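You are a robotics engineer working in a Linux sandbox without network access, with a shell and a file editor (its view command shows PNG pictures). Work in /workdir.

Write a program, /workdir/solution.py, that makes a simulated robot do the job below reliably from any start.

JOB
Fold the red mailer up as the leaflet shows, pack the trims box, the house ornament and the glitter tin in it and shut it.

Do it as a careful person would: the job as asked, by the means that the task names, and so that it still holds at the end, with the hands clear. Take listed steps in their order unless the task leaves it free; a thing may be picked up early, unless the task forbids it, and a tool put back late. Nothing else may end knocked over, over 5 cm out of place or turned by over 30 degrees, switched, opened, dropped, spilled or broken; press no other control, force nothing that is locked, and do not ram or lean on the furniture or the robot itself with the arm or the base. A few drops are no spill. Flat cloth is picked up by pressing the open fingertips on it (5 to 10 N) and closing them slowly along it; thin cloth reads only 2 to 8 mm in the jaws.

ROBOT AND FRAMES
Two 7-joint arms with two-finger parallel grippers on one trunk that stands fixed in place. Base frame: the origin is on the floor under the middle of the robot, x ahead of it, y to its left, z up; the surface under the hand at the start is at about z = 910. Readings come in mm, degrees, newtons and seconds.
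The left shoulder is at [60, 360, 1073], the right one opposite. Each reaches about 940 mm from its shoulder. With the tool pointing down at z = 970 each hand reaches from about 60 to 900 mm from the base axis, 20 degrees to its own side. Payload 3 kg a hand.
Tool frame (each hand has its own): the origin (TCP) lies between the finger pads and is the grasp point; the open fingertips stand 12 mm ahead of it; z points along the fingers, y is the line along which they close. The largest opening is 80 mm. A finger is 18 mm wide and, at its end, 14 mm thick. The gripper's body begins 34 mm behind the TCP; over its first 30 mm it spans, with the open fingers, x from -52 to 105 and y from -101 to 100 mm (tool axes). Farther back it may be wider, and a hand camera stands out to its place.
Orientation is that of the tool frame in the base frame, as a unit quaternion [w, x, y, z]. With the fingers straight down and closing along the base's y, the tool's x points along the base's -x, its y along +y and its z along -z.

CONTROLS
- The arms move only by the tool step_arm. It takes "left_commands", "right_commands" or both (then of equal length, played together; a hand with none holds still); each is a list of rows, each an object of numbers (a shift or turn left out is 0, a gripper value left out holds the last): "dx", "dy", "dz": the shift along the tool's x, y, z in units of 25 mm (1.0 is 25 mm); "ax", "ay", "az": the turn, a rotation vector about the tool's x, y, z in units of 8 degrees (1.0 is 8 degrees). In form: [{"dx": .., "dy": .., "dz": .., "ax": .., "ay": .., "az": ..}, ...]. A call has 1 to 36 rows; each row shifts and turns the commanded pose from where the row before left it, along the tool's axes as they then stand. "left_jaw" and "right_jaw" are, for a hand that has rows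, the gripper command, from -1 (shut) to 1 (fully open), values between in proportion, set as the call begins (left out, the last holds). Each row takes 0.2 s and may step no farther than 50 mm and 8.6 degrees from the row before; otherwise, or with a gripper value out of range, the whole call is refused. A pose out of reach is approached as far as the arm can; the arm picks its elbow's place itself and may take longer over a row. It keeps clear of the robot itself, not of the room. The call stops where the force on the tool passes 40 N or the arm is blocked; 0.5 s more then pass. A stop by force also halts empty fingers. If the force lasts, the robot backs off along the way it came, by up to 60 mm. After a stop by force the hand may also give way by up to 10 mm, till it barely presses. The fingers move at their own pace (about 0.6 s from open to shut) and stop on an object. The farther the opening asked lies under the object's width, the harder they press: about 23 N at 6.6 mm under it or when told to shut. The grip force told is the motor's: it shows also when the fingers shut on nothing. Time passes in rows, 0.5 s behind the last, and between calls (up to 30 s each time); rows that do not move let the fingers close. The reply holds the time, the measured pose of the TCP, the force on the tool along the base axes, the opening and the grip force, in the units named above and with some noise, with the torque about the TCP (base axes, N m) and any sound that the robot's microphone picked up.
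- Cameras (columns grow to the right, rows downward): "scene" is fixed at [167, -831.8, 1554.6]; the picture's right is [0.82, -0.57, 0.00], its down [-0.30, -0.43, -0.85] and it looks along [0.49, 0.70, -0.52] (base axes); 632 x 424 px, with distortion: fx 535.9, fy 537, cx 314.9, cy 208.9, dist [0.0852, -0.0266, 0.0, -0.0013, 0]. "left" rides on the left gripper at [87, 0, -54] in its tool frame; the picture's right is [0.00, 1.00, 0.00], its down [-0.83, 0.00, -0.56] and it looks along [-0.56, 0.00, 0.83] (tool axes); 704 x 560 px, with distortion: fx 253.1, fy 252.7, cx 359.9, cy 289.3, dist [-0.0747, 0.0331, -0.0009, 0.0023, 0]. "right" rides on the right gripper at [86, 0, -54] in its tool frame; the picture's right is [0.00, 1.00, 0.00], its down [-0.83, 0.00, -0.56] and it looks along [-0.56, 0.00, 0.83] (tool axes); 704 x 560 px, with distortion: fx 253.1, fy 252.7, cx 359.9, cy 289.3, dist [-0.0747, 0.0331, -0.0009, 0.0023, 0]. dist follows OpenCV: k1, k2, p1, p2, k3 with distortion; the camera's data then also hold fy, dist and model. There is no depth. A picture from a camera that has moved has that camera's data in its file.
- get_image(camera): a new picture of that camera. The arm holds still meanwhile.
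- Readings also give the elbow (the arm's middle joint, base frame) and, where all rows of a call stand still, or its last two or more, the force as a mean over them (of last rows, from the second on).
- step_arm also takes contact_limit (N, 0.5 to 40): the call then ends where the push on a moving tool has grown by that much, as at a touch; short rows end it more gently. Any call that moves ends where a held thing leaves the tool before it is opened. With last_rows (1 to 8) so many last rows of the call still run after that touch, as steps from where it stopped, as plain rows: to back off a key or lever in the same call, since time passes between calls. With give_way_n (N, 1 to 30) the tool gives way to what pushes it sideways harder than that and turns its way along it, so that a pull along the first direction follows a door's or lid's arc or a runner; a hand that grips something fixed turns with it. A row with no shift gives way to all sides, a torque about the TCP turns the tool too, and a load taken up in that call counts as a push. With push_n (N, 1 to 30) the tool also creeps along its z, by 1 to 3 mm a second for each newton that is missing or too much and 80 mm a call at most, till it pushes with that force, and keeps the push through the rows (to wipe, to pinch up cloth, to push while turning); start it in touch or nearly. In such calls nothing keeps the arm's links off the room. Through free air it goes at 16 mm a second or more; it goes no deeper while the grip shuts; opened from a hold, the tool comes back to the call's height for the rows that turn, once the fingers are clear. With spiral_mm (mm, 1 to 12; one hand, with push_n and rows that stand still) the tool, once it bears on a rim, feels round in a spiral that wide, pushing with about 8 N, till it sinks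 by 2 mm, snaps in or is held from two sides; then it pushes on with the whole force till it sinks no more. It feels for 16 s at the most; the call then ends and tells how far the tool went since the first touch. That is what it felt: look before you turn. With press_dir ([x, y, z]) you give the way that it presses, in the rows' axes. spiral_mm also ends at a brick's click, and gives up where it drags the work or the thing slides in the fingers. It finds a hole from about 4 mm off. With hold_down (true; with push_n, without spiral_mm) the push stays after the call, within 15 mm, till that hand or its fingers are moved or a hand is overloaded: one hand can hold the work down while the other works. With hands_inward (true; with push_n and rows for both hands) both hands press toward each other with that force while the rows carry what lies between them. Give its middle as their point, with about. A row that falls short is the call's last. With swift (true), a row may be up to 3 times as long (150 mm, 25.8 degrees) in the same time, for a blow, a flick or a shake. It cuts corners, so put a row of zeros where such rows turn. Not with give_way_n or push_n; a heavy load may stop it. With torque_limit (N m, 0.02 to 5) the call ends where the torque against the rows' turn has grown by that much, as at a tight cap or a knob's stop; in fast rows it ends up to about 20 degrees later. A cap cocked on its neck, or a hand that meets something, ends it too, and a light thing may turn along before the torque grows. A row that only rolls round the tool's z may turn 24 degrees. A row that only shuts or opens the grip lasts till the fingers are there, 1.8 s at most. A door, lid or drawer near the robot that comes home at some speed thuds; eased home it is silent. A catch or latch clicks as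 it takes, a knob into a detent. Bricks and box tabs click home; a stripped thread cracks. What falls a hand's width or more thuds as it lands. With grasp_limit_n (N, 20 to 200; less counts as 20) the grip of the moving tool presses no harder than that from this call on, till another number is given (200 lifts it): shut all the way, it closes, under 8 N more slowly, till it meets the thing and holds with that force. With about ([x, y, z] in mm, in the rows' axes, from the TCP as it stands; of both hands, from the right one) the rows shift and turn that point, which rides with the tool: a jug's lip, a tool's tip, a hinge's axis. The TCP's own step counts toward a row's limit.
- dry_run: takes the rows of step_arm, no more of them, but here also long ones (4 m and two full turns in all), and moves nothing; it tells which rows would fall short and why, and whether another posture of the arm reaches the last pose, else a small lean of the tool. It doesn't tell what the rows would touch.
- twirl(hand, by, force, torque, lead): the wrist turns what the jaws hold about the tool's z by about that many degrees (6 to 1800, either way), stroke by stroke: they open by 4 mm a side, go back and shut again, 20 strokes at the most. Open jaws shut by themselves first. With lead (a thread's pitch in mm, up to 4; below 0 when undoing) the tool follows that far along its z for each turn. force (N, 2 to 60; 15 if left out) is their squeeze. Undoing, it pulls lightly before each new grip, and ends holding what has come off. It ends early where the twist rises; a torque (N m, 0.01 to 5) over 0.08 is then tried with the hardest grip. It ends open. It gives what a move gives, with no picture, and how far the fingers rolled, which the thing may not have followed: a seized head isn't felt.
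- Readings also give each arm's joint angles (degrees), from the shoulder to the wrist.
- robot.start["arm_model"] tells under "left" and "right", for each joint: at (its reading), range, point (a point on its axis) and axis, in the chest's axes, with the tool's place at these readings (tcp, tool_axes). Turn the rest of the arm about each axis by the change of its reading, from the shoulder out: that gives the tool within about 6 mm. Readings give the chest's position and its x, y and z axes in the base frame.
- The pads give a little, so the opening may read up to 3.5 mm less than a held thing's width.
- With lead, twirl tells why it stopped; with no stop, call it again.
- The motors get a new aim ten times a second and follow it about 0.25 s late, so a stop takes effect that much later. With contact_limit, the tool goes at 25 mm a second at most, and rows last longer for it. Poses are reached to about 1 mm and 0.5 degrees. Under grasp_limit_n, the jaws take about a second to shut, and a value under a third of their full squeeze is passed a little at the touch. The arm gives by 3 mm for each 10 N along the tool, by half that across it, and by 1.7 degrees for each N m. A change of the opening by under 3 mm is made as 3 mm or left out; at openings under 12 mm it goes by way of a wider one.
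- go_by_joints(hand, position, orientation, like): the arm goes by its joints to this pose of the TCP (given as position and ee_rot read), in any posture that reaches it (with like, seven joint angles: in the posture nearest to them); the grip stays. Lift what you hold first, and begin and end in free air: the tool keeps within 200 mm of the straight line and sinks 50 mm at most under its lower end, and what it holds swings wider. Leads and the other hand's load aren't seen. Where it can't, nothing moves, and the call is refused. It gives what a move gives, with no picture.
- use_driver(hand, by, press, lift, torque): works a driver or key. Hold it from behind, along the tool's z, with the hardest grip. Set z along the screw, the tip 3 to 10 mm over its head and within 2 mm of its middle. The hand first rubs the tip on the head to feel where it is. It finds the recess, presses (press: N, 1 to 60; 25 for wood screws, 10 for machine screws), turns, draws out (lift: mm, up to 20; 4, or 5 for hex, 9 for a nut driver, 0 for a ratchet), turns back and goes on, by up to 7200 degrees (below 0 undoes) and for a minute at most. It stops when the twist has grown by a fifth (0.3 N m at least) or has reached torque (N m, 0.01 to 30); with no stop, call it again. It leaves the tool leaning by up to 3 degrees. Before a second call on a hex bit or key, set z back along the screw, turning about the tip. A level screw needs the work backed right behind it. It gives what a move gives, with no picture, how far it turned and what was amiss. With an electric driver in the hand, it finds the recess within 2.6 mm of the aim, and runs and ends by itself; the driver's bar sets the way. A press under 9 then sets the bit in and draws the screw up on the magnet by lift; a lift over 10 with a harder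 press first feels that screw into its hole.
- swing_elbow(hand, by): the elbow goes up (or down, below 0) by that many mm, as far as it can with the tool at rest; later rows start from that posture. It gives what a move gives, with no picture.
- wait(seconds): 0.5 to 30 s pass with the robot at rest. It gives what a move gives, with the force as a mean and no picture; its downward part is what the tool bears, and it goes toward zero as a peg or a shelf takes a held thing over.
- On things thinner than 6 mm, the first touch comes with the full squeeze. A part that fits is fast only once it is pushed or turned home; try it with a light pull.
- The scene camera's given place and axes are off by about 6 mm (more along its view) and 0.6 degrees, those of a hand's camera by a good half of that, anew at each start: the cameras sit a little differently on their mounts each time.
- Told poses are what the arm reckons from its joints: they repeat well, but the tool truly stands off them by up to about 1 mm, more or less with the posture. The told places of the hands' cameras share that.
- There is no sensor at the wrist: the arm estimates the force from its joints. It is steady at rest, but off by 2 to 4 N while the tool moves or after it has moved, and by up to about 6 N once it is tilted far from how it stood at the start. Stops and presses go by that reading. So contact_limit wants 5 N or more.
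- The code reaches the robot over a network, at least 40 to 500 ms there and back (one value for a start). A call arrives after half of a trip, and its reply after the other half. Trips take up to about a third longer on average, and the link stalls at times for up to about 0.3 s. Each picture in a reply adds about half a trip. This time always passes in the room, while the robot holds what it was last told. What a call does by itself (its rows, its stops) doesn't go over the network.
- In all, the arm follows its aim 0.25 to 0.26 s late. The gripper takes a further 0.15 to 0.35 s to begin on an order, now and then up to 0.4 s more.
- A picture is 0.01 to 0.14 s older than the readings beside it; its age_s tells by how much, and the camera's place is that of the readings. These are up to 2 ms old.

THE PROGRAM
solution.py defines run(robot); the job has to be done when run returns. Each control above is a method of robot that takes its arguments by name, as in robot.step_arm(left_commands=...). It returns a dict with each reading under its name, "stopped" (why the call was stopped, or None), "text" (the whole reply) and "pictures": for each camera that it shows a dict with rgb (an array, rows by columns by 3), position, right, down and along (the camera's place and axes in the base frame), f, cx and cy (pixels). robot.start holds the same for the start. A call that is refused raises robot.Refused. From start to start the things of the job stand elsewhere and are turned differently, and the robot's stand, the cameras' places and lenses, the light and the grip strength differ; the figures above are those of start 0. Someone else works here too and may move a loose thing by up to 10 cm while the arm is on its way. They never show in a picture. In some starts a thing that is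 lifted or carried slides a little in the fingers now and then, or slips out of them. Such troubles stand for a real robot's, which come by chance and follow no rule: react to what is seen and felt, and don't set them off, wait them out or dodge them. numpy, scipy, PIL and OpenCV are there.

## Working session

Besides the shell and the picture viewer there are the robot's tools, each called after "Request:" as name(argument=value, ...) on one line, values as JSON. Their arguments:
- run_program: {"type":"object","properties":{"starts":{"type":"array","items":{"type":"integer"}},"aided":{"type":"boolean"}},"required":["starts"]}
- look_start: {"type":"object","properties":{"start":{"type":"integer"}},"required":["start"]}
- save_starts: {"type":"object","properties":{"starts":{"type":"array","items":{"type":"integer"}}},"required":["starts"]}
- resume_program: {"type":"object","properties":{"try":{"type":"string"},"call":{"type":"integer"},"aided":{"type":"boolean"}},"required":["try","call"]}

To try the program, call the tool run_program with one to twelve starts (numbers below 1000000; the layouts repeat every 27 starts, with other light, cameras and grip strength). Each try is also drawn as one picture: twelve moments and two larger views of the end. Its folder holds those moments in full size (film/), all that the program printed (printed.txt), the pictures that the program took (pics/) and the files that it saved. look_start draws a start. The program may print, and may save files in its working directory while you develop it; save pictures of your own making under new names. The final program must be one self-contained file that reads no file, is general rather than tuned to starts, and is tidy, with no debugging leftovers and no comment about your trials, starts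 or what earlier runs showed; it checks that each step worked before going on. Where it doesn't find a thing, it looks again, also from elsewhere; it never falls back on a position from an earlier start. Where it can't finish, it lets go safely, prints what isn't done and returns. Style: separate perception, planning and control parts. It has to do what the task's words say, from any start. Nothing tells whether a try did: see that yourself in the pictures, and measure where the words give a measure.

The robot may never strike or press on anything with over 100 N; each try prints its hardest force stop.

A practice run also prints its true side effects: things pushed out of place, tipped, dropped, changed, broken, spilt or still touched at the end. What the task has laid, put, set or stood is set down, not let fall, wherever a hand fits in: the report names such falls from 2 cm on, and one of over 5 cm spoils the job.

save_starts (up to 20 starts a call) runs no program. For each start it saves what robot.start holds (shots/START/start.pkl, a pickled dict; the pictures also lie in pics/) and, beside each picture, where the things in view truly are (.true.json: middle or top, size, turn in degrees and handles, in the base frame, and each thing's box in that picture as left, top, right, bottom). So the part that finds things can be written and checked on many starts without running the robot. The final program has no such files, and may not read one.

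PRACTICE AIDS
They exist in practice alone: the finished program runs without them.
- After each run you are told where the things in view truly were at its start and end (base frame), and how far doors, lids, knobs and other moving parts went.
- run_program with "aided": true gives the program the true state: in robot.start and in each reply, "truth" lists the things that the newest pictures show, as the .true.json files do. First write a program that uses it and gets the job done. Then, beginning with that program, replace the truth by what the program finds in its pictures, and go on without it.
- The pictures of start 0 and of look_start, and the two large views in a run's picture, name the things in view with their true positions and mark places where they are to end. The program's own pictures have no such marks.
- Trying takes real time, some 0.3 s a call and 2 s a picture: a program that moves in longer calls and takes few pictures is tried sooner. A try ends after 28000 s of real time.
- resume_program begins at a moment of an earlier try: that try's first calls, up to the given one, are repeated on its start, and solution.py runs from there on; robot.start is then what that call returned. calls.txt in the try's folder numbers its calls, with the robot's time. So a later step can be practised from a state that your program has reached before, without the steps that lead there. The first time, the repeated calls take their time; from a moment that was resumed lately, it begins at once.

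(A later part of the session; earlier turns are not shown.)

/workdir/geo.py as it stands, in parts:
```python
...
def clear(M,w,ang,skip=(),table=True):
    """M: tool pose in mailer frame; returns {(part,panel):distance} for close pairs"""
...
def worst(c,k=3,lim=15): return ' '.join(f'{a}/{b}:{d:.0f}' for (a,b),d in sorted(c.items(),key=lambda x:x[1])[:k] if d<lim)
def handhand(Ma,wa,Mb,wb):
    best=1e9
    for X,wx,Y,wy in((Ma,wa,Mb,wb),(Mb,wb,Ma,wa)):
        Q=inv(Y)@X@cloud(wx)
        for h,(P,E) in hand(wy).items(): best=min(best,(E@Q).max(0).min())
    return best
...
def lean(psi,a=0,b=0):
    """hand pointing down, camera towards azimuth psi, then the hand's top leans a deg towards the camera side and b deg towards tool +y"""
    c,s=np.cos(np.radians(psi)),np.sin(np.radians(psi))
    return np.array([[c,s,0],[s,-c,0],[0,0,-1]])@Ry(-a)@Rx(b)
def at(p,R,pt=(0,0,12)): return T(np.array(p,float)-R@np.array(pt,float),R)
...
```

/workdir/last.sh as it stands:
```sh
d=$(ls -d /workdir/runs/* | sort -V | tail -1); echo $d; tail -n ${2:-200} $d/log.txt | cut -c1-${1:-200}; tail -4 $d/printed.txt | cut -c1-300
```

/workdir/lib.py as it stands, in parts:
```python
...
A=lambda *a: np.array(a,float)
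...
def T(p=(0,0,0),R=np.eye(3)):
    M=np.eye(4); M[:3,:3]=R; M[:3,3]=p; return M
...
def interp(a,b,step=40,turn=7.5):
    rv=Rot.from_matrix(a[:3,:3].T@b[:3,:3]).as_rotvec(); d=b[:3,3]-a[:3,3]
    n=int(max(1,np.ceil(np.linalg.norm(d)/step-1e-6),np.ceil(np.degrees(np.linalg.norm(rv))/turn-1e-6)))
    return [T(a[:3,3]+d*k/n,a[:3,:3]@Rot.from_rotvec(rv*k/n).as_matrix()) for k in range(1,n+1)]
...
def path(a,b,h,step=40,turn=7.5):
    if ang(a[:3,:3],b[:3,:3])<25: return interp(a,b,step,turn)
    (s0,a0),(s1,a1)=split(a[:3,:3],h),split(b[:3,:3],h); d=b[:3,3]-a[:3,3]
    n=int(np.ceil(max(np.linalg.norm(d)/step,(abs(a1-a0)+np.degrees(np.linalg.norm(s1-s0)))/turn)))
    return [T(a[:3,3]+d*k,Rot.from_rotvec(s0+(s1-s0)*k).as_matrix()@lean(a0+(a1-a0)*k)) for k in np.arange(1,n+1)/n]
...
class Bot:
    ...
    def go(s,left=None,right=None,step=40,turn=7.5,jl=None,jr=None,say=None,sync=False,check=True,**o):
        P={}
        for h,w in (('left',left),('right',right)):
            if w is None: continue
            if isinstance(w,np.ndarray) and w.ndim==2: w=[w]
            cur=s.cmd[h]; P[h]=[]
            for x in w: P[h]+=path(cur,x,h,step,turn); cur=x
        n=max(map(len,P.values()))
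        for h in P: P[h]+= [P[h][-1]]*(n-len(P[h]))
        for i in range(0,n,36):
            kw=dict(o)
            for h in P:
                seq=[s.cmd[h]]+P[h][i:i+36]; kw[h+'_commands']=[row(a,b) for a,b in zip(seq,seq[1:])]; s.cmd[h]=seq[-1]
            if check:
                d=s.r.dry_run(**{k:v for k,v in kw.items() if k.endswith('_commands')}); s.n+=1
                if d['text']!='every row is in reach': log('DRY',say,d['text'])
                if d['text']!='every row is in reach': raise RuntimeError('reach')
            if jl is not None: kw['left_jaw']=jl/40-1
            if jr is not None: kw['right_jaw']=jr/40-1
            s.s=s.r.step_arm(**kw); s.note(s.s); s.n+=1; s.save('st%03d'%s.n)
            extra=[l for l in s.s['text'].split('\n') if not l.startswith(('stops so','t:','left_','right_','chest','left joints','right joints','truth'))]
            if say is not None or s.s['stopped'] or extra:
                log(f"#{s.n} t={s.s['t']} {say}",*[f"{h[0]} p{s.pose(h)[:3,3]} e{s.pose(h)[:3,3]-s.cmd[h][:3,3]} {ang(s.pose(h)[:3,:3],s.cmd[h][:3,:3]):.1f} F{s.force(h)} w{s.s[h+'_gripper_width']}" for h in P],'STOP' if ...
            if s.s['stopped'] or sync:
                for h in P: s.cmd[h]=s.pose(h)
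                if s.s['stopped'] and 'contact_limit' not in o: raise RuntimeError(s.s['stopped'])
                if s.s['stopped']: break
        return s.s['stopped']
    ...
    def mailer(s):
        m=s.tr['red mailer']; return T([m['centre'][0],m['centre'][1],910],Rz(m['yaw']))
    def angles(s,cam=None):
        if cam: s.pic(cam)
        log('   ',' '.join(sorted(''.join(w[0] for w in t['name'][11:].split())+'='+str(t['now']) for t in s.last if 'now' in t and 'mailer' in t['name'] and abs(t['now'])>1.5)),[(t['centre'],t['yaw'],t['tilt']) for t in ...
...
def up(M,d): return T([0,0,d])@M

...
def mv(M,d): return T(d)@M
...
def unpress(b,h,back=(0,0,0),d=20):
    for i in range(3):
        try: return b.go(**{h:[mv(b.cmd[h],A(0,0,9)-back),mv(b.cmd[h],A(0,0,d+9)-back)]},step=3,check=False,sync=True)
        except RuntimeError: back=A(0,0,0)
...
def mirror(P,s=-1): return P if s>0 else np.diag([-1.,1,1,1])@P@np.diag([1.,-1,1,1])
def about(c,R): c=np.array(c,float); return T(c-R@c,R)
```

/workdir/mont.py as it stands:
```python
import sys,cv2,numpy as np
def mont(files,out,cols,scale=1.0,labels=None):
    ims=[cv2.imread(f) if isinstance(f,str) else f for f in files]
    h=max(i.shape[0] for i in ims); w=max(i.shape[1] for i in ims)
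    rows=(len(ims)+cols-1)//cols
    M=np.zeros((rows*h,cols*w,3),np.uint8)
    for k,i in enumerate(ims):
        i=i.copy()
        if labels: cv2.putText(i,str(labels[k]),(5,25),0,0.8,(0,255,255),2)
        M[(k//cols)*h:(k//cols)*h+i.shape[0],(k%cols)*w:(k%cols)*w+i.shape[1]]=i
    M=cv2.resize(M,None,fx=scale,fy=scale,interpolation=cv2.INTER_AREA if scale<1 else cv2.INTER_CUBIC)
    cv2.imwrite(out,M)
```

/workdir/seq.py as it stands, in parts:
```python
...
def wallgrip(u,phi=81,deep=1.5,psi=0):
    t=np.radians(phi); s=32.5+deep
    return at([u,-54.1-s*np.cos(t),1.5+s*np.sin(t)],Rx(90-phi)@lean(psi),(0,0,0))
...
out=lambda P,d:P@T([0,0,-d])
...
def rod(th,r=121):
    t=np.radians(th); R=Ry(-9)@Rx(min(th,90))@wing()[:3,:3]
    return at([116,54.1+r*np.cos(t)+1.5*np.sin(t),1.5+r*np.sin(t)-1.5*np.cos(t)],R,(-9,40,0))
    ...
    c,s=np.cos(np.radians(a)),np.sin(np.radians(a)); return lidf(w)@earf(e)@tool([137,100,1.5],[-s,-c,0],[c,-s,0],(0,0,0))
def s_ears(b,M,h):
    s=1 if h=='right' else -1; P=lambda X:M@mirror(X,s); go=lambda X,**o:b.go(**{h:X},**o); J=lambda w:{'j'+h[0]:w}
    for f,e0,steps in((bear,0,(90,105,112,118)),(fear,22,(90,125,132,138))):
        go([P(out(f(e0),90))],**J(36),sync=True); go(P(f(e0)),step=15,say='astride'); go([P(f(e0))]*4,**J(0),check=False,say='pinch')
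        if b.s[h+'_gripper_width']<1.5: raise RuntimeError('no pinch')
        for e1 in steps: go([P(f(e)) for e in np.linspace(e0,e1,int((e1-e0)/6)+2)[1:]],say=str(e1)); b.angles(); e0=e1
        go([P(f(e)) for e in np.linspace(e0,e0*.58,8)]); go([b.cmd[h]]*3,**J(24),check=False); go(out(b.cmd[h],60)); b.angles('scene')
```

View /workdir/start0/pics/000_scene.png

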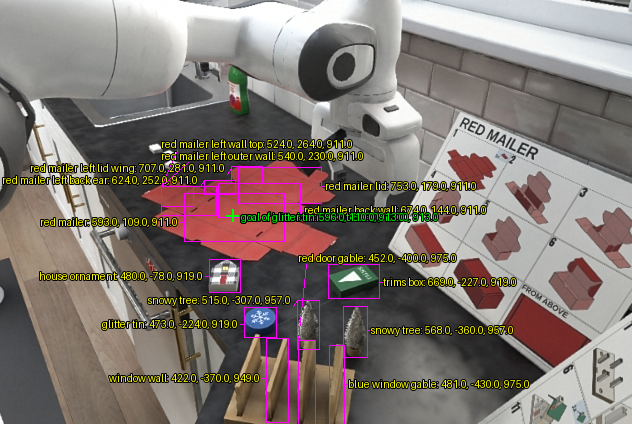

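```bash
cd /workdir; chmod +x last.sh; bash last.sh 220 80
```

```text
/workdir/runs/043_start2
#6 t=177.6 astride l p[658.3 259.7 953.7] e[-0.6 -1.5 -0.4] 0.5 F[-3.7 -1.7 -0.3] w36.1 
#7 t=180.1 pinch l p[659.4 262.4 954.1] e[0.5 1.2 0. ] 0.6 F[ 0.5 -0.6  0.8] w2.8 
#9 t=184.7 90 l p[621.1 217.  970.2] e[ 0.5 -1.4  0.4] 0.3 F[-3.5 -3.2 -0.7] w2.8 
    bw=66.9 lbe=89.5 llw=-3.0 row=-2.8 [([592.0, 120.0, 913.0], -90.0, 1)]
#11 t=186.8 105 l p[622.6 205.3 969.7] e[ 0.5 -2.3  0.4] 0.3 F[-3.  -1.4  0. ] w2.8 
    bw=66.9 l=-1.6 lbe=104.4 llw=-3.0 row=-3.4 [([593.0, 120.0, 913.0], -90.0, 1)]
#13 t=188.5 112 l p[624.2 200.3 969.2] e[ 0.5 -2.4  0.5] 0.6 F[-3.7 -5.6 -0.1] w2.8 
    bw=66.8 l=-1.6 lbe=111.2 llw=-3.0 riw=1.7 row=-3.9 [([593.0, 120.0, 913.0], -90.0, 1)]
#15 t=190.3 118 l p[626.2 196.1 968.5] e[ 0.7 -2.7  0.5] 0.4 F[-4.9 -5.9 -0.2] w2.8 
    bw=66.6 l=-1.6 lbe=117.3 llw=-3.0 riw=1.9 row=-4.1 [([593.0, 120.0, 913.0], -90.0, 1)]
    l=-1.6 lbe=64.2 llw=-2.9 [([592.0, 121.0, 912.0], -90.0, 0)]
#25 t=204.8 astride l p[535.4 243.9 965.2] e[ 0.1 -0.  -0.3] 0.3 F[-3.3  0.1 -0.2] w35.6 
#26 t=206.9 pinch l p[536.3 243.4 966.3] e[ 1.  -0.5  0.8] 0.5 F[ 1.4 -2.3  0.3] w2.8 
#28 t=210.7 90 l p[555.5 216.7 969.7] e[ 1.8 -0.6  1.1] 0.5 F[-1.  -0.9  4. ] w2.8 
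    bw=66.2 fw=79.4 lbe=64.1 lfe=89.7 [([591.0, 121.0, 912.0], -89.0, 0)]
#30 t=213.2 125 l p[550.  199.3 968.8] e[ 1.2 -1.2  1.1] 0.7 F[ 3.  -0.4  4. ] w2.8 
    bw=66.2 fw=79.1 lbe=64.1 lfe=124.9 [([591.0, 121.0, 912.0], -89.0, 0)]
#32 t=215.0 132 l p[547.8 196.9 968.5] e[ 1.1 -0.8  1.1] 0.9 F[ 1.5 -0.7  2.2] w2.8 
    bw=66.2 fw=78.6 lbe=64.1 lfe=130.3 [([591.0, 121.0, 912.0], -89.0, 0)]
#34 t=216.8 138 l p[545.1 196.  968.7] e[0.5 0.5 1.7] 1.8 F[ 1.4 -0.2  5. ] w3.7 
    bw=66.2 fw=75.9 lbe=64.1 lfe=131.8 [([591.0, 121.0, 912.0], -89.0, 0)]
    fw=77.1 lbe=64.1 lfe=74.9 llw=-2.9 [([591.0, 121.0, 912.0], -89.0, 0)]
#47 t=243.6 press l p[587.5 322.1 926.9] e[ 4.   0.3 -3. ] 0.7 F[ 1.2 -1.9 23.5] w59.8 
    lbe=64.1 lfe=74.9 [([590.0, 121.0, 912.0], -90.0, 0)]
#54 t=252.0 astride r p[672.8 -29.9 965.6] e[ 11.5 -13.9  11.5] 2.9 F[0.1 2.8 1.1] w36.3 STOP stopped in row 6 (left hand): the force on the tool passed its limit at 40 N (the readings
  File "/workdir/lib.py", line 69, in go
    if s.s['stopped'] and 'contact_limit' not in o: raise RuntimeError(s.s['stopped'])
                                                    ^^^^^^^^^^^^^^^^^^^^^^^^^^^^^^^^^^
RuntimeError: stopped in row 6 (left hand): the force on the tool passed its limit at 40 N (the readings are from after the stop); the commanded pose is now the measured one
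```

View /workdir/runs/043_start2/film/11_252s.png

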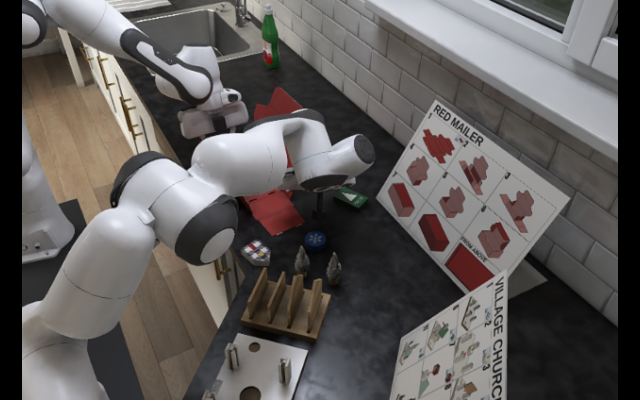

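View /workdir/runs/043_start2/pics/180_left.png

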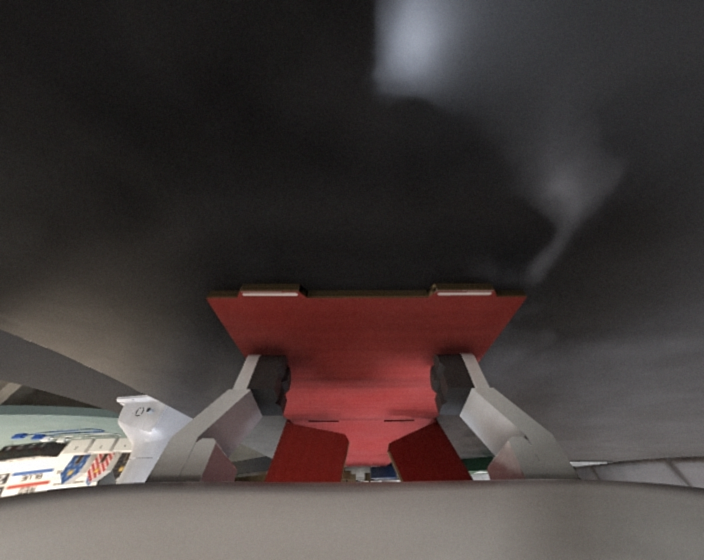

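```bash
cd /workdir; tail -14 runs/043_start2/calls.txt | cut -c1-120; head -3 runs/043_start2/calls.txt | cut -c1-200
python3 - <<'E'
import re
s=open('seq.py').read()
i=s.index('def s_ears')
s=s[:i]+'''def s_ears(b,M,h):
    s=1 if h=='right' else -1; P=lambda X:M@mirror(X,s); go=lambda X,**o:b.go(**{h:X},**o); J=lambda w:{'j'+h[0]:w}
    for f,e0,e1,pre in((bear,0,118,A(55,0,0)),(fear,22,132,None)):
        X=out(f(e0),70) if pre is None else mv(f(e0),pre)
        go([P(mv(X,A(15,0,40))),P(X)],**J(40),sync=True); go(P(f(e0)),step=15,say='astride'); go([P(f(e0))]*4,**J(0),check=False,say='pinch')
        if b.s[h+'_gripper_width']<1.5: raise RuntimeError('no pinch')
        go([P(f(e)) for e in np.linspace(e0,e1,int((e1-e0)/6)+2)[1:]],say=str(e1)); b.angles()
        go([P(f(e)) for e in np.linspace(e1,e1*.58,8)]); go([b.cmd[h]]*3,**J(24),check=False); go(out(b.cmd[h],60)); b.angles('scene')
    go(mv(b.cmd[h],M[:3,0]*s*60+A(0,0,40)))
W0=50
def side(phi,w=W0):
    """upper fingertip behind the side panel whose end points phi degrees from the table"""
    lam=np.interp(phi,[0,55,130,180,200],[55,40,40,10,0]); R=lean(-90,0,-lam); c,s=np.cos(np.radians(phi)),np.sin(np.radians(phi))
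    if phi<=90: return at([98.3+122*c+1.5*s,0,1.5+122*s-1.5*c],R,(0,w/2+14,12))
    k=np.interp(phi,[90,180],[0,1]); d=np.interp(phi,[90,125,150,180,240],[52,48,35,31,45]); e=np.interp(phi+lam,[165,185],[14,0])
    return at([98.3-4*k+d*c+1.5*s,0,69.4+d*s-1.5*c],R,(0,w/2+e,12))
def s_side(b,M,h,pivot,fw=79):
    s=1 if h=='right' else -1; o='left' if s>0 else 'right'; P=lambda X:M@mirror(X,s); go=lambda X,**k:b.go(**{h:X},**k); J=lambda w,h=h:{'j'+h[0]:w}
    G=mirror(wallgrip(50,fw),-1); roll=lambda r:about([-pivot,0,0],Ry(-r)); R0=np.degrees(np.arcsin(150/(pivot+220)))
    def F(r,t,gap=0):
        X=side(r+t); c,sn=np.cos(np.radians(t)),np.sin(np.radians(t)); p=(roll(r)@[98.3+122*c+1.5*sn,0,1.5+122*sn-1.5*c-gap,1])[:3]
        return at(p,X[:3,:3],(0,W0/2+14,12))
    far=mv(F(R0,0,30),A(60,0,20))
    b.go(**{o:[up(P(G),70),P(G)],h:P(far)},**J(36,o),**J(W0),say='at wall',sync=True)
    b.go(**{o:[P(G)]*4},**J(0,o),check=False,say='grip')
    b.go(**{o:[P(roll(R0*k)@G) for k in np.linspace(.1,1,10)]},say='roll'); b.angles(h)
    go(P(F(R0,0,30)),step=15,say='under'); b.angles()
    K=np.linspace(0,1,16)[1:]
    b.go(**{o:[P(roll(R0-R0*k)@G) for k in K],h:[P(F(R0-R0*k,65*k*k*.3+65*k*.7,30*(1-k))) for k in K]},say='unroll'); b.angles()
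    for a0,a1 in((65,90),(90,130),(130,160),(160,185)): go([P(side(t)) for t in np.linspace(a0,a1,8)[1:]],say=str(a1)); b.angles('scene')
    b.go(**{o:[b.cmd[o]]*3},**J(40,o),check=False); b.go(**{o:[up(b.cmd[o],60),mv(b.cmd[o],A(0,0,100)-M[:3,0]*s*120)]})
    for a0,a1 in((185,210),(210,238)): go([P(side(t)) for t in np.linspace(a0,a1,8)[1:]],say=str(a1)); b.angles(h)
    X=at([95,0,39],lean(-90),(0,0,0))
    for w in(34,20,0): go([P(X)]*4,**J(w),say='pinch'); b.angles()
    b.angles(h); go([P(X)]*3,**J(40)); go(up(P(X),90)); b.angles(h)
'''
open('seq.py','w').write(s)
E
cat > t2.py <<'E'
from geo import *
from seq import *
for phi in(55,65,90,110,130,150,180,200,220,238):
    a=min(phi,90); r=(phi-a)/2
    c=clear(side(phi),W0,dict(fw=78,bw=66,rbe=90,rfe=90,row=a,rwt=r,riw=r)); print(phi,side(phi)[:3,3],worst(c,4,25),'| hh %.0f'%handhand(side(phi),W0,mirror(wallgrip(50,79),-1),3))
E
python3 t2.py
```

```text
136 233.4 s step_arm
137 233.8 s dry_run
138 237.9 s step_arm
139 238.4 s dry_run
140 240.1 s step_arm
141 242.3 s step_arm
142 243.6 s step_arm
143 244.1 s get_image
144 244.7 s dry_run
145 246.9 s step_arm
146 247.3 s dry_run
147 249.3 s step_arm
148 249.8 s dry_run
149 252.0 s step_arm
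1 0.3 s dry_run
2 3.9 s step_arm
3 4.4 s dry_run
55 [207.1   0.   84.7] f+/riw:0 f+b/riw:2 | hh 83
65 [188.8   0.   95.6] f+/riw:0 f+b/riw:5 | hh 73
90 [137.4   0.  107.6] f+/riw:0 f+b/riw:12 | hh 43
110 [119.4   0.  100.8] f+/riw:-1 f+b/riw:13 f-/rwt:22 f+/rwt:22 | hh 34
130 [103.4   0.   91.5] f+/riw:-4 f-/row:10 f-/rwt:13 f+b/riw:14 | hh 32
150 [98.1  0.  84.8] f+/riw:-5 f-/row:11 f-/rfe:13 f-/rbe:15 | hh 28
180 [90.   0.  78.4] f+/riw:-4 f-/row:11 f+b/riw:13 f-/rwt:14 | hh 12
200 [85.3  0.  70.6] f+/riw:-3 f-b/row:10 f-b/rwt:10 f-/rwt:10 | hh 1
220 [87.4  0.  56.6] f+/riw:-2 f+b/riw:8 f-b/row:12 f-/rwt:13 | hh 3
238 [94.4  0.  44.4] f+/riw:-2 f+b/riw:5 body/riw:6 body/rwt:6 | hh 10
```

```bash
cd /workdir; sed -i 's/wallgrip(50,fw)/wallgrip(60,fw)/; s/(130,160),(160,185)):/(130,160),(160,175)):/; s/((185,210),(210,238))/((175,210),(210,238))/' seq.py
cat > solution.py <<'E'
import sys; sys.path.insert(0,'/workdir')
from seq import *
def run(robot):
    b=Bot(robot); M=T([590,121,910],Rz(-89.5))
    b.go(right=up(b.cmd['right'],60)); s_ears(b,M,'right'); b.angles('left')
    unpress(b,'left',d=100); b.angles('left'); M=b.mailer(); s_side(b,M,'right',239)
E
python3 mock.py runs/043_start2/st047.pkl
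```

```text
Traceback (most recent call last):
  File "/workdir/mock.py", line 26, in <module>
    os.chdir('/tmp'); m=Mock(pickle.load(open(f,'rb'))); runpy.run_path('/workdir/solution.py')['run'](m); print('ok',m.n,'calls')
                                         ~~~~^^^^^^^^
FileNotFoundError: [Errno 2] No such file or directory: 'runs/043_start2/st047.pkl'
```

```bash
cd /workdir; python3 mock.py /workdir/runs/043_start2/st047.pkl
```

```text
ok 36 calls
```

Request:
resume_program(try="043_start2", call=143, aided=true)

```text
start 2: the program ran to its end; ended at 360 s after 77 calls; force stops 0; side effects: mailer right inner is still touched; picture: runs/044_start2/film.png
truly, at the start (base frame, mm): red mailer middle [630.0, 126.0, 911.0], turned -92.0 degrees; trims box middle [798.0, -95.0, 919.0], turned 25.0 degrees; red mailer inside top [634.0, 126.0, 913.0], turned -92.0 degrees; house ornament middle [500.0, -160.0, 919.0], turned -166.0 degrees; glitter tin middle [640.0, -185.0, 919.0], turned -36.0 degrees; red door gable middle [502.0, -350.0, 975.0], turned -135.0 degrees; window wall middle [442.0, -290.0, 949.0], turned -135.0 degrees; window wall middle [472.0, -320.0, 949.0], turned -135.0 degrees; snowy tree middle [565.0, -257.0, 957.0], turned -90.0 degrees; blue window gable middle [531.0, -380.0, 975.0], turned -135.0 degrees; red mailer left front ear middle [546.0, 248.0, 911.0], turned to -0.0 degrees (shut 90.0, open 0.0); red mailer front wall middle [542.0, 129.0, 911.0], turned to 0.0 degrees (shut 90.0, open 0.0); snowy tree middle [618.0, -310.0, 957.0], turned -90.0 degrees; red mailer left outer wall middle [633.0, 259.0, 911.0], turned to -0.0 degrees (shut 90.0, open 0.0); wall holder middle [487.0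, -335.0, 919.0], turned -135.0 degrees; red mailer left wall top middle [634.0, 296.0, 911.0], turned to 0.0 degrees (shut 90.0, open 0.0)
truly, at the end (base frame, mm): red mailer middle [553.0, 132.0, 951.0], turned -91.0 degrees; trims box middle [798.0, -95.0, 919.0], turned 25.0 degrees; red mailer inside top [556.0, 132.0, 950.0], turned -91.0 degrees; house ornament middle [500.0, -160.0, 919.0], turned -166.0 degrees; glitter tin middle [640.0, -185.0, 919.0], turned -36.0 degrees; red mailer right inner wall middle [603.0, 31.0, 998.0], turned to 70.4 degrees (shut 90.0, open 0.0); red mailer right wall top middle [596.0, -2.0, 992.0], turned to 41.7 degrees (shut 90.0, open 0.0); red mailer right front ear middle [553.0, 33.0, 1003.0], turned to 80.7 degrees (shut 90.0, open 0.0); red mailer right outer wall middle [572.0, 15.0, 971.0], turned to 58.7 degrees (shut 90.0, open 0.0); red mailer left front ear middle [556.0, 233.0, 1004.0], turned to 74.4 degrees (shut 90.0, open 0.0); red mailer left wall top middle [557.0, 301.0, 953.0], turned to 1.2 degrees (shut 90.0, open 0.0); red mailer right back ear middle [614.0, 28.0, 940.0], turned to 71.1 degrees (shut 90.0, open 0.0); red mailer left outer wall middle [556.0, 264.0, 952.0], turned to 0.8 degrees (shut 90.0, open 0.0); red mailer left inner wall middle [559.0, 338.0, 954.0], turned to 1.2 degrees (shut 90.0, open 0.0); red mailer front wall middle [537.0, 132.0, 1018.0], turned to 79.2 degrees (shut 90.0, open 0.0); red mailer right lid wing middle [704.0, 16.0, 938.0], turned to 0.3 degrees (shut 90.0, open 0.0)
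truly, parts that move: red mailer left front ear turns from 90 (shut) to 0 (open) degrees: -0 at the start, -1.1 to 131.9 on the way, 74.4 at the end; red mailer front wall turns from 90 (shut) to 0 (open) degrees: 0 at the start, 0 to 79.4 on the way, 79.2 at the end; red mailer left outer wall turns from 90 (shut) to 0 (open) degrees: -0 at the start, -7.8 to 6.3 on the way, 0.8 at the end; red mailer left wall top turns from 90 (shut) to 0 (open) degrees: 0 at the start, -0.6 to 3.5 on the way, 1.2 at the end; red mailer right inner wall turns from 90 (shut) to 0 (open) degrees: 0.7 at the start, -0.1 to 114.5 on the way, 70.4 at the end; red mailer right wall top turns from 90 (shut) to 0 (open) degrees: -0.7 at the start, -0.9 to 70.1 on the way, 41.7 at the end; red mailer right outer wall turns from 90 (shut) to 0 (open) degrees: -0 at the start, -4.1 to 90.4 on the way, 58.7 at the end; red mailer left lid wing turns from 90 (shut) to 0 (open) degrees: 0.3 at the start, -18.3 to 10.4 on the way, -2.8 at the end
```

```bash
cd /workdir; bash last.sh 230 60; ls runs/044_start2/pics/*.png runs/044_start2/film
```

```text
/workdir/runs/044_start2
#6 t=251.9 astride r p[662.6 -15.5 954.1] e[ 0.1 -0.1  0. ] 0.4 F[ 0.4 -0.5  2. ] w40.2 
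#7 t=254.2 pinch r p[662.6 -15.1 953.6] e[ 0.1  0.3 -0.5] 0.3 F[-1.5  2.   1.6] w2.8 
#9 t=259.6 118 r p[627.4  47.4 968. ] e[-0.1  1.2  0. ] 0.8 F[-1.1  4.5 -3.4] w3.7 
    bw=61.7 fw=76.0 lbe=64.0 lfe=74.8 liw=5.1 low=-7.8 lwt=3.5 rbe=114.7 [([595.0, 122.0, 924.0], -88.0, 1)]
    lbe=64.0 lfe=74.8 rbe=59.9 [([595.0, 121.0, 912.0], -89.0, 0)]
#19 t=274.8 astride r p[539.4  -1.1 966. ] e[0.9 0.2 0.5] 0.2 F[1.  1.5 0.2] w39.8 
#20 t=276.9 pinch r p[539.7  -0.  967.1] e[1.2 1.3 1.6] 0.6 F[3.6 3.5 0.7] w2.8 
#22 t=282.1 132 r p[550.8  41.6 969.3] e[ 2.1 -3.6  1.9] 1.7 F[-1.4 -5.6  5.2] w2.8 
    bw=62.6 fw=77.7 lbe=64.0 lfe=74.8 rbe=59.9 rfe=128.0 [([593.0, 121.0, 912.0], -89.0, 0)]
    fw=78.3 lbe=64.0 lfe=74.8 rbe=59.8 rfe=68.4 [([594.0, 121.0, 912.0], -89.0, 0)]
    lbe=64.0 lfe=74.8 llw=-2.8 rbe=59.8 rfe=68.4 [([594.0, 121.0, 912.0], -89.0, 0)]
    lbe=64.0 lfe=74.8 llw=-2.8 rbe=59.8 rfe=68.3 [([593.0, 121.0, 912.0], -88.0, 0)]
#36 t=307.5 at wall l p[530.8 178.5 944.8] e[ 0.4 -0.3 -0.1] 0.4 F[-5.   1.6  2.9] w35.6 r p[ 604.2 -179.2 1030.2] e[ 0.8 -1.2  0.5] 0.3 F[0.6 2.6 1.9] w49.7 
#37 t=309.4 grip l p[530.8 178.5 944.9] e[ 0.4 -0.3  0. ] 0.3 F[-3.2  0.9  1.9] w2.8 
#39 t=312.7 roll l p[ 529.8  200.5 1000.5] e[ 0.2  0.4 -1. ] 0.4 F[-0.9 -1.2 -0.9] w2.8 
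    bw=62.8 fw=68.1 lbe=63.9 lfe=74.7 liw=2.7 low=6.0 lwt=3.0 rfe=68.3 [([591.0, 133.0, 978.0], -88.0, 22)]
#42 t=315.9 under r p[ 601.  -117.5 1010. ] e[-0.3  0.6  0.3] 0.2 F[1.4 1.  1.8] w49.7 
    bw=62.8 fw=67.7 lbe=63.9 lfe=74.7 liw=2.7 low=6.2 lwt=3.0 rfe=68.3 [([591.0, 132.0, 977.0], -88.0, 22)]
#44 t=320.4 unroll l p[529.9 180.6 944.9] e[-0.5  1.8  0. ] 0.2 F[-0.9 -1.5  5.5] w2.8 r p[ 598.7  -67.5 1005.4] e[-0.9  0.2 -0.2] 0.1 F[ 0.7 -0.2  2.1] w49.7 
    fw=78.9 lbe=63.9 lfe=74.7 rbe=70.8 rfe=80.1 riw=6.8 row=57.4 rwt=7.8 [([593.0, 124.0, 912.0], -87.0, 0)]
#46 t=323.2 90 r p[ 597.4  -16.4 1017.9] e[-0.4 -0.1  0.3] 0.1 F[0.  1.7 1.3] w49.7 
    fw=78.8 lbe=63.9 lfe=74.7 rbe=85.6 rfe=87.6 riw=6.5 row=82.8 rwt=7.2 [([592.0, 124.0, 912.0], -87.0, 0)]
#49 t=326.7 130 r p[ 595.8   16.6 1002.1] e[-0.8 -1.1  0.6] 0.1 F[ 1.6 -0.1  1.9] w49.7 
    fw=78.9 lbe=63.9 lfe=74.7 rbe=90.1 rfe=90.2 riw=13.6 row=90.4 rwt=26.8 [([592.0, 124.0, 912.0], -88.0, 0)]
#52 t=330.2 160 r p[595.7  26.6 994.8] e[-0.6 -0.8  1.5] 0.3 F[ 1.2 -0.9  3.9] w49.7 
    fw=79.0 lbe=63.9 lfe=74.7 rbe=91.0 rfe=90.3 riw=14.3 row=89.7 rwt=57.4 [([592.0, 124.0, 911.0], -88.0, 0)]
#55 t=333.7 175 r p[595.7  30.7 991.1] e[-0.4 -0.2  1.4] 0.1 F[0.7 1.1 3.9] w49.7 
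    bw=62.0 fw=79.1 lbe=63.9 lfe=74.7 rbe=93.4 rfe=93.0 riw=23.0 row=90.2 rwt=64.9 [([592.0, 124.0, 911.0], -88.0, 0)]
#61 t=341.7 210 r p[595.6  35.5 975.5] e[-0.4  0.1  1.8] 0.2 F[-0.2  1.1  3.6] w49.7 
    bw=62.0 fw=79.0 lfe=74.7 rbe=89.5 rfe=88.9 riw=56.3 row=87.8 rwt=70.0 [([592.0, 125.0, 911.0], -88.0, 0)]
#64 t=345.1 238 r p[595.3  27.4 955.6] e[-1.   0.8  1.2] 0.2 F[-0.9  1.9  2.2] w49.9 
    bw=62.0 fw=79.0 lfe=74.6 rbe=89.1 rfe=89.1 riw=87.9 row=88.5 rwt=63.5 [([592.0, 122.0, 911.0], -87.0, 0)]
#67 t=347.9 pinch r p[594.9  25.7 950.4] e[-1.4 -0.4  1.4] 0.2 F[-1.5  0.7  3. ] w34.3 
    bw=62.1 fw=79.0 lfe=74.5 rbe=89.1 rfe=89.1 riw=90.5 row=88.6 rwt=61.1 [([592.0, 110.0, 911.0], -87.0, 0)]
#69 t=350.8 pinch r p[595.5  25.1 950.5] e[-0.8 -1.   1.5] 0.2 F[-1.4 -0.7  3.8] w22.1 
    bw=62.2 fw=79.0 lfe=74.5 rbe=89.6 rfe=89.3 riw=106.9 row=89.4 rwt=56.2 [([594.0, 115.0, 911.0], -88.0, 0)]
#71 t=353.2 pinch r p[595.4  25.2 950.6] e[-0.9 -0.9  1.6] 0.2 F[-1.6 -0.3  3.3] w18.4 
    bw=62.3 fw=79.1 lfe=74.5 rbe=89.6 rfe=89.4 riw=113.1 row=89.6 rwt=53.9 [([594.0, 116.0, 911.0], -88.0, 0)]
    bw=62.3 fw=79.1 lfe=74.5 rbe=89.7 rfe=89.4 riw=114.0 row=89.7 rwt=53.6 [([594.0, 116.0, 911.0], -88.0, 0)]
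    fw=79.2 lfe=74.4 rbe=71.1 rfe=80.7 riw=70.4 row=58.7 rwt=41.7 [([553.0, 132.0, 951.0], -91.0, 48)]
runs/044_start2/pics/181_left.png
runs/044_start2/pics/198_scene.png
runs/044_start2/pics/212_scene.png
runs/044_start2/pics/215_left.png
runs/044_start2/pics/218_left.png
runs/044_start2/pics/225_right.png
runs/044_start2/pics/232_scene.png
runs/044_start2/pics/235_scene.png
runs/044_start2/pics/238_scene.png
runs/044_start2/pics/241_scene.png
runs/044_start2/pics/247_right.png
runs/044_start2/pics/250_right.png
runs/044_start2/pics/258_right.png
runs/044_start2/pics/263_right.png

runs/044_start2/film:
00_164s.png
01_185s.png
02_195s.png
03_221s.png
04_247s.png
05_260s.png
06_282s.png
07_291s.png
08_324s.png
09_331s.png
10_334s.png
11_360s.png
```

```bash
cd /workdir; python3 -c "
from mont import mont;import cv2
d='runs/044_start2/pics/'
mont([cv2.resize(cv2.imread(d+f)[200:500,150:570],None,fx=1.5,fy=1.5,interpolation=cv2.INTER_CUBIC) for f in('247_right.png','250_right.png','258_right.png')]+[cv2.resize(cv2.imread('runs/044_start2/film/11_360s.png')[40:240,150:430],(630,450),interpolation=cv2.INTER_CUBIC)],'view/a.png',2)"
```

```text
(no output)
```

View /workdir/view/a.png

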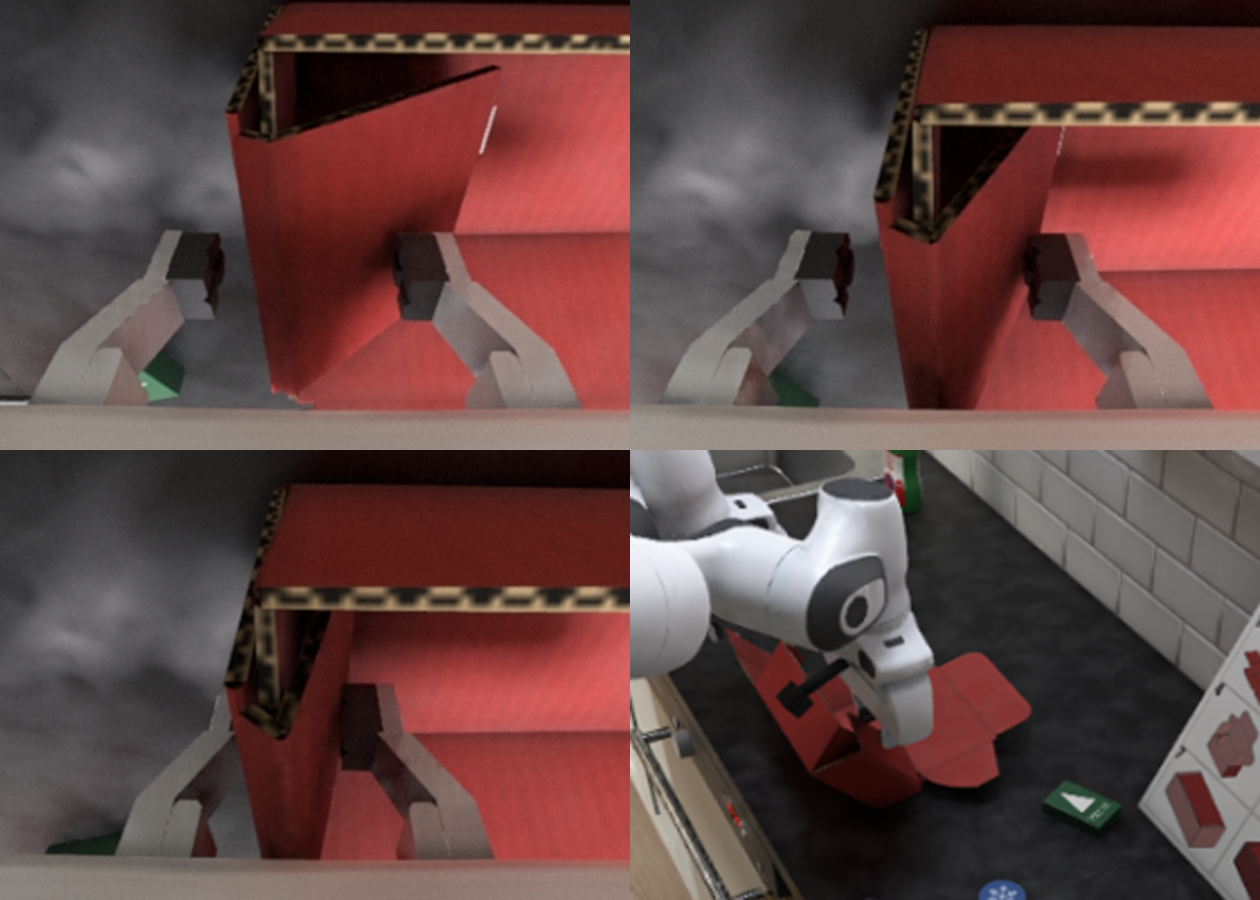

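```bash
cd /workdir
python3 - <<'E'
s=open('seq.py').read()
s=s.replace("R=lean(-90,0,-lam); c,s","R=lean(-90,np.interp(phi,[90,160],[0,18]),-lam); v=np.interp(phi,[90,160],[0,-6]); c,s")
s=s.replace("return at([98.3-4*k+d*c+1.5*s,0,69.4+d*s-1.5*c],R,(0,w/2+e,12))","return at([98.3-4*k+d*c+1.5*s,v,69.4+d*s-1.5*c],R,(np.interp(phi,[90,130],[0,9]),w/2+e,12))")
open('seq.py','w').write(s)
E
cat > solution.py <<'E'
import sys; sys.path.insert(0,'/workdir')
from seq import *
def run(robot):
    b=Bot(robot); M=T([592,124,910],Rz(-88)); h='right'; P=lambda X:M@X; go=lambda X,**k:b.go(right=X,**k)
    go(P(side(160)),step=3,turn=2,say='lean'); b.angles()
    b.go(left=[b.cmd['left']]*3,jl=40,check=False); b.go(left=[up(b.cmd['left'],60),mv(b.cmd['left'],A(0,120,100))]); b.angles('left')
    R=lambda t:M@mirror(rod(t))
    b.go(left=out(R(50),90),jl=80); b.go(left=R(50),step=15,say='astride'); b.angles()
    for t0,t1 in((50,80),(80,90),(90,95)): b.go(left=[R(t) for t in np.linspace(t0,t1,8)[1:]],say=str(t1)); b.angles('right')
    for a0,a1 in((160,180),(180,200),(200,220),(220,236)): go([P(side(t)) for t in np.linspace(a0,a1,8)[1:]],say=str(a1)); b.angles()
    X=lambda w:at([102-w/2,-6,45],lean(-90,18),(0,0,0))
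    for w in(40,30,20,0): go([P(X(max(w,12)))]*4,jr=w,say='pinch'); b.angles()
    b.angles('right'); go([P(X(12))]*3,jr=20); b.angles()
E
python3 mock.py /workdir/runs/044_start2/st052.pkl
```

```text
ok 18 calls
```

Request:
resume_program(try="044_start2", call=196, aided=true)

```text
start 2: the program crashed; ended at 381 s after 33 calls; force stops 0; side effects: mailer left dust is still touched; mailer right side is still touched; mailer right inner is still touched; mailer right roll is still touched; picture: runs/045_start2/film.png
truly, at the start (base frame, mm): red mailer middle [630.0, 126.0, 911.0], turned -92.0 degrees; trims box middle [798.0, -95.0, 919.0], turned 25.0 degrees; red mailer inside top [634.0, 126.0, 913.0], turned -92.0 degrees; house ornament middle [500.0, -160.0, 919.0], turned -166.0 degrees; glitter tin middle [640.0, -185.0, 919.0], turned -36.0 degrees; red door gable middle [502.0, -350.0, 975.0], turned -135.0 degrees; window wall middle [442.0, -290.0, 949.0], turned -135.0 degrees; window wall middle [472.0, -320.0, 949.0], turned -135.0 degrees; snowy tree middle [565.0, -257.0, 957.0], turned -90.0 degrees; blue window gable middle [531.0, -380.0, 975.0], turned -135.0 degrees; red mailer left front ear middle [546.0, 248.0, 911.0], turned to -0.0 degrees (shut 90.0, open 0.0); red mailer front wall middle [542.0, 129.0, 911.0], turned to 0.0 degrees (shut 90.0, open 0.0); snowy tree middle [618.0, -310.0, 957.0], turned -90.0 degrees; red mailer left outer wall middle [633.0, 259.0, 911.0], turned to -0.0 degrees (shut 90.0, open 0.0); wall holder middle [487.0, -335.0, 919.0], turned -135.0 degrees; red mailer left wall top middle [634.0, 296.0, 911.0], turned to 0.0 degrees (shut 90.0, open 0.0)
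truly, at the end (base frame, mm): red mailer middle [583.0, 121.0, 912.0], turned -87.0 degrees; trims box middle [798.0, -95.0, 919.0], turned 25.0 degrees; red mailer inside top [587.0, 122.0, 913.0], turned -87.0 degrees; house ornament middle [500.0, -160.0, 919.0], turned -166.0 degrees; glitter tin middle [640.0, -185.0, 919.0], turned -36.0 degrees; red mailer right inner wall middle [587.0, 44.0, 952.0], turned to 80.4 degrees (shut 90.0, open 0.0); red mailer right outer wall middle [588.0, 23.0, 946.0], turned to 89.3 degrees (shut 90.0, open 0.0); red mailer right wall top middle [588.0, 26.0, 981.0], turned to 73.7 degrees (shut 90.0, open 0.0); red mailer right back ear middle [618.0, 28.0, 944.0], turned to 89.4 degrees (shut 90.0, open 0.0); red mailer right front ear middle [552.0, 25.0, 948.0], turned to 90.9 degrees (shut 90.0, open 0.0); red mailer left lid wing middle [631.0, 236.0, 1032.0], turned to 0.8 degrees (shut 90.0, open 0.0); red mailer right lid wing middle [641.0, 12.0, 1032.0], turned to 0.3 degrees (shut 90.0, open 0.0); red mailer left back ear middle [611.0, 228.0, 944.0], turned to 63.8 degrees (shut 90.0, open 0.0); red mailer back wall middle [638.0, 124.0, 946.0], turned to 89.7 degrees (shut 90.0, open 0.0); red mailer front wall middle [524.0, 119.0, 945.0], turned to 80.6 degrees (shut 90.0, open 0.0); red mailer left front ear middle [542.0, 221.0, 948.0], turned to 74.5 degrees (shut 90.0, open 0.0)
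truly, parts that move: red mailer left front ear turns from 90 (shut) to 0 (open) degrees: -0 at the start, -0 to 74.9 on the way, 74.5 at the end; red mailer front wall turns from 90 (shut) to 0 (open) degrees: 0 at the start, 0 to 80.6 on the way, 80.6 at the end; red mailer left outer wall turns from 90 (shut) to 0 (open) degrees: -0 at the start, -7.8 to 6.3 on the way, 0.7 at the end; red mailer left wall top turns from 90 (shut) to 0 (open) degrees: 0 at the start, -0.6 to 3.5 on the way, 1.1 at the end; red mailer left inner wall turns from 90 (shut) to 0 (open) degrees: 0.4 at the start, 0.1 to 5.1 on the way, 1.1 at the end; red mailer right inner wall turns from 90 (shut) to 0 (open) degrees: 0.1 at the start, -0.1 to 80.4 on the way, 80.4 at the end; red mailer right wall top turns from 90 (shut) to 0 (open) degrees: -0.1 at the start, -0.3 to 77.7 on the way, 73.7 at the end; red mailer left back ear turns from 90 (shut) to 0 (open) degrees: 64.1 at the start, 63.8 to 64.1 on the way, 63.8 at the end
Traceback (most recent call last):
  File "solution.py", line 12, in run
    for w in(40,30,20,0): go([P(X(max(w,12)))]*4,jr=w,say='pinch'); b.angles()
                          ~~^^^^^^^^^^^^^^^^^^^^^^^^^^^^^^^^^^^^^^
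  File "solution.py", line 4, in <lambda>
    b=Bot(robot); M=T([592,124,910],Rz(-88)); h='right'; P=lambda X:M@X; go=lambda X,**k:b.go(right=X,**k)
                                                                                         ~~~~^^^^^^^^^^^^^
  File "/workdir/lib.py", line 69, in go
    if s.s['stopped'] and 'contact_limit' not in o: raise RuntimeError(s.s['stopped'])
                                                    ^^^^^^^^^^^^^^^^^^^^^^^^^^^^^^^^^^
RuntimeError: stopped in row 4 (right hand): the held thing left the tool; the commanded pose is now the measured one
```

```bash
cd /workdir; bash last.sh 200 60
```

```text
/workdir/runs/045_start2
#2 t=334.3 lean r p[597.   30.4 995.4] e[-0.5 -0.  -0.6] 0.3 F[0.  0.4 2.9] w49.7 
    bw=61.9 fw=79.0 lbe=63.9 lfe=74.7 rbe=93.2 rfe=93.0 riw=13.4 row=90.4 rwt=61.8 [([592.0, 124.0, 911.0], -88.0, 0)]
    bw=61.9 fw=79.0 lfe=74.6 rbe=91.8 rfe=91.0 riw=11.6 row=89.5 rwt=64.4 [([592.0, 125.0, 911.0], -88.0, 0)]
#12 t=353.2 astride l p[ 696.6  238.  1034.5] e[ 0.4  0.2 -0.8] 0.3 F[0.3 4.2 1.7] w79.8 
    bw=62.0 fw=79.0 lbe=63.8 rbe=90.5 rfe=89.1 riw=10.7 row=88.5 rwt=67.9 [([592.0, 123.0, 912.0], -89.0, 0)]
#14 t=356.0 80 l p[ 627.   236.8 1044.2] e[ 0.2 -1.2 -1.7] 0.4 F[0.4 1.2 0.5] w79.8 
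    bw=77.4 fw=79.0 l=2.4 lbe=63.8 llw=1.8 rbe=90.6 rfe=89.0 riw=10.8 row=88.3 rwt=68.8 [([590.0, 122.0, 912.0], -88.0, 0)]
#17 t=359.5 90 l p[ 604.   237.5 1039.8] e[ 0.4 -0.8 -1.4] 0.3 F[1.9 0.  0.7] w79.8 
    bw=87.9 l=2.1 lbe=63.8 lfe=74.6 rbe=89.3 rfe=89.1 riw=10.2 row=88.4 rwt=69.1 [([589.0, 122.0, 912.0], -88.0, 0)]
#20 t=363.8 95 l p[ 593.3  237.3 1040.3] e[ 0.2 -0.6 -0.6] 0.2 F[ 0.7  1.8 -1. ] w79.8 
    bw=91.0 l=2.0 lbe=63.8 lfe=74.6 rbe=89.4 rfe=89.6 riw=10.2 row=88.6 rwt=69.2 [([587.0, 121.0, 912.0], -87.0, 0)]
#23 t=367.4 180 r p[595.6  34.2 990.5] e[ 0.2  0.1 -0.3] 0.5 F[2.  0.4 2.8] w49.7 
    bw=91.1 l=1.6 lbe=63.8 lfe=74.6 rbe=89.5 rfe=93.3 riw=20.4 row=89.5 rwt=74.4 [([587.0, 120.0, 912.0], -87.0, 0)]
#25 t=370.3 200 r p[593.8  38.3 982.3] e[-0.  -0.4 -0.5] 0.3 F[1.4 0.6 3.3] w49.7 
    bw=91.0 lbe=63.8 lfe=74.6 rbe=89.5 rfe=94.7 riw=34.8 row=89.6 rwt=77.7 [([586.0, 120.0, 911.0], -87.0, 0)]
#27 t=373.1 220 r p[594.2  37.  968.9] e[0.3 0.4 0.1] 0.4 F[0.3 0.7 3.3] w49.9 
    bw=90.8 fw=80.0 lbe=63.8 lfe=74.6 rbe=89.5 rfe=93.4 riw=53.2 row=89.6 rwt=76.5 [([586.0, 120.0, 912.0], -87.0, 0)]
#29 t=376.1 236 r p[594.3  30.7 957.3] e[ 0.2  0.1 -0.6] 0.4 F[0.6 2.3 2.4] w49.9 
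    bw=90.3 fw=80.2 lbe=63.8 lfe=74.6 rbe=89.4 rfe=89.1 riw=68.8 row=88.4 rwt=75.9 [([586.0, 119.0, 911.0], -86.0, 0)]
#31 t=378.2 pinch r p[589.3  40.8 954.9] e[ 0.4 -1.  -0.1] 0.5 F[ 1.2 -1.6  2.6] w40.7 
    bw=89.7 fw=80.4 lbe=63.8 lfe=74.5 rbe=89.6 rfe=93.7 riw=68.3 row=90.1 rwt=74.7 [([584.0, 121.0, 912.0], -87.0, 0)]
#33 t=381.0 pinch r p[588.5  35.8 954.6] e[-0.5 -1.  -0.4] 0.4 F[1.5 0.4 1.1] w29.9 STOP stopped in row 4 (right hand): the held thing left the tool; the commanded pose is now the
  File "/workdir/lib.py", line 69, in go
    if s.s['stopped'] and 'contact_limit' not in o: raise RuntimeError(s.s['stopped'])
                                                    ^^^^^^^^^^^^^^^^^^^^^^^^^^^^^^^^^^
RuntimeError: stopped in row 4 (right hand): the held thing left the tool; the commanded pose is now the measured one
```

```bash
cd /workdir; python3 - <<'E'
s=open('lib.py').read()
s=s.replace("if s.s['stopped'] and 'contact_limit' not in o: raise","if s.s['stopped'] and 'contact_limit' not in o and 'held thing' not in s.s['stopped']: raise")
s=s.replace("[e[:90] for e in extra","[e[:140] for e in extra")
open('lib.py','w').write(s)
E
cat > solution.py <<'E'
import sys; sys.path.insert(0,'/workdir')
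from seq import *
def run(robot):
    b=Bot(robot); M=T([584,121,910],Rz(-87)); h='right'; P=lambda X:M@X; go=lambda X,**k:b.go(right=X,**k)
    X=lambda w,z=45:at([100.5-w/2,-6,z],lean(-90,18),(0,0,0))
    go(P(X(30)))
    for w in(20,0): go([b.cmd[h]]*3,jr=w,say='pinch'); b.angles(); go([P(X(max(w,12)))]*3,say='c'); b.angles()
    b.angles('right')
    for z in(43,41): go([P(X(12,z))]*3,say='z'); b.angles()
    go([b.cmd[h]]*3,jr=20); b.angles('right')
E

```

```text
(no output)
```

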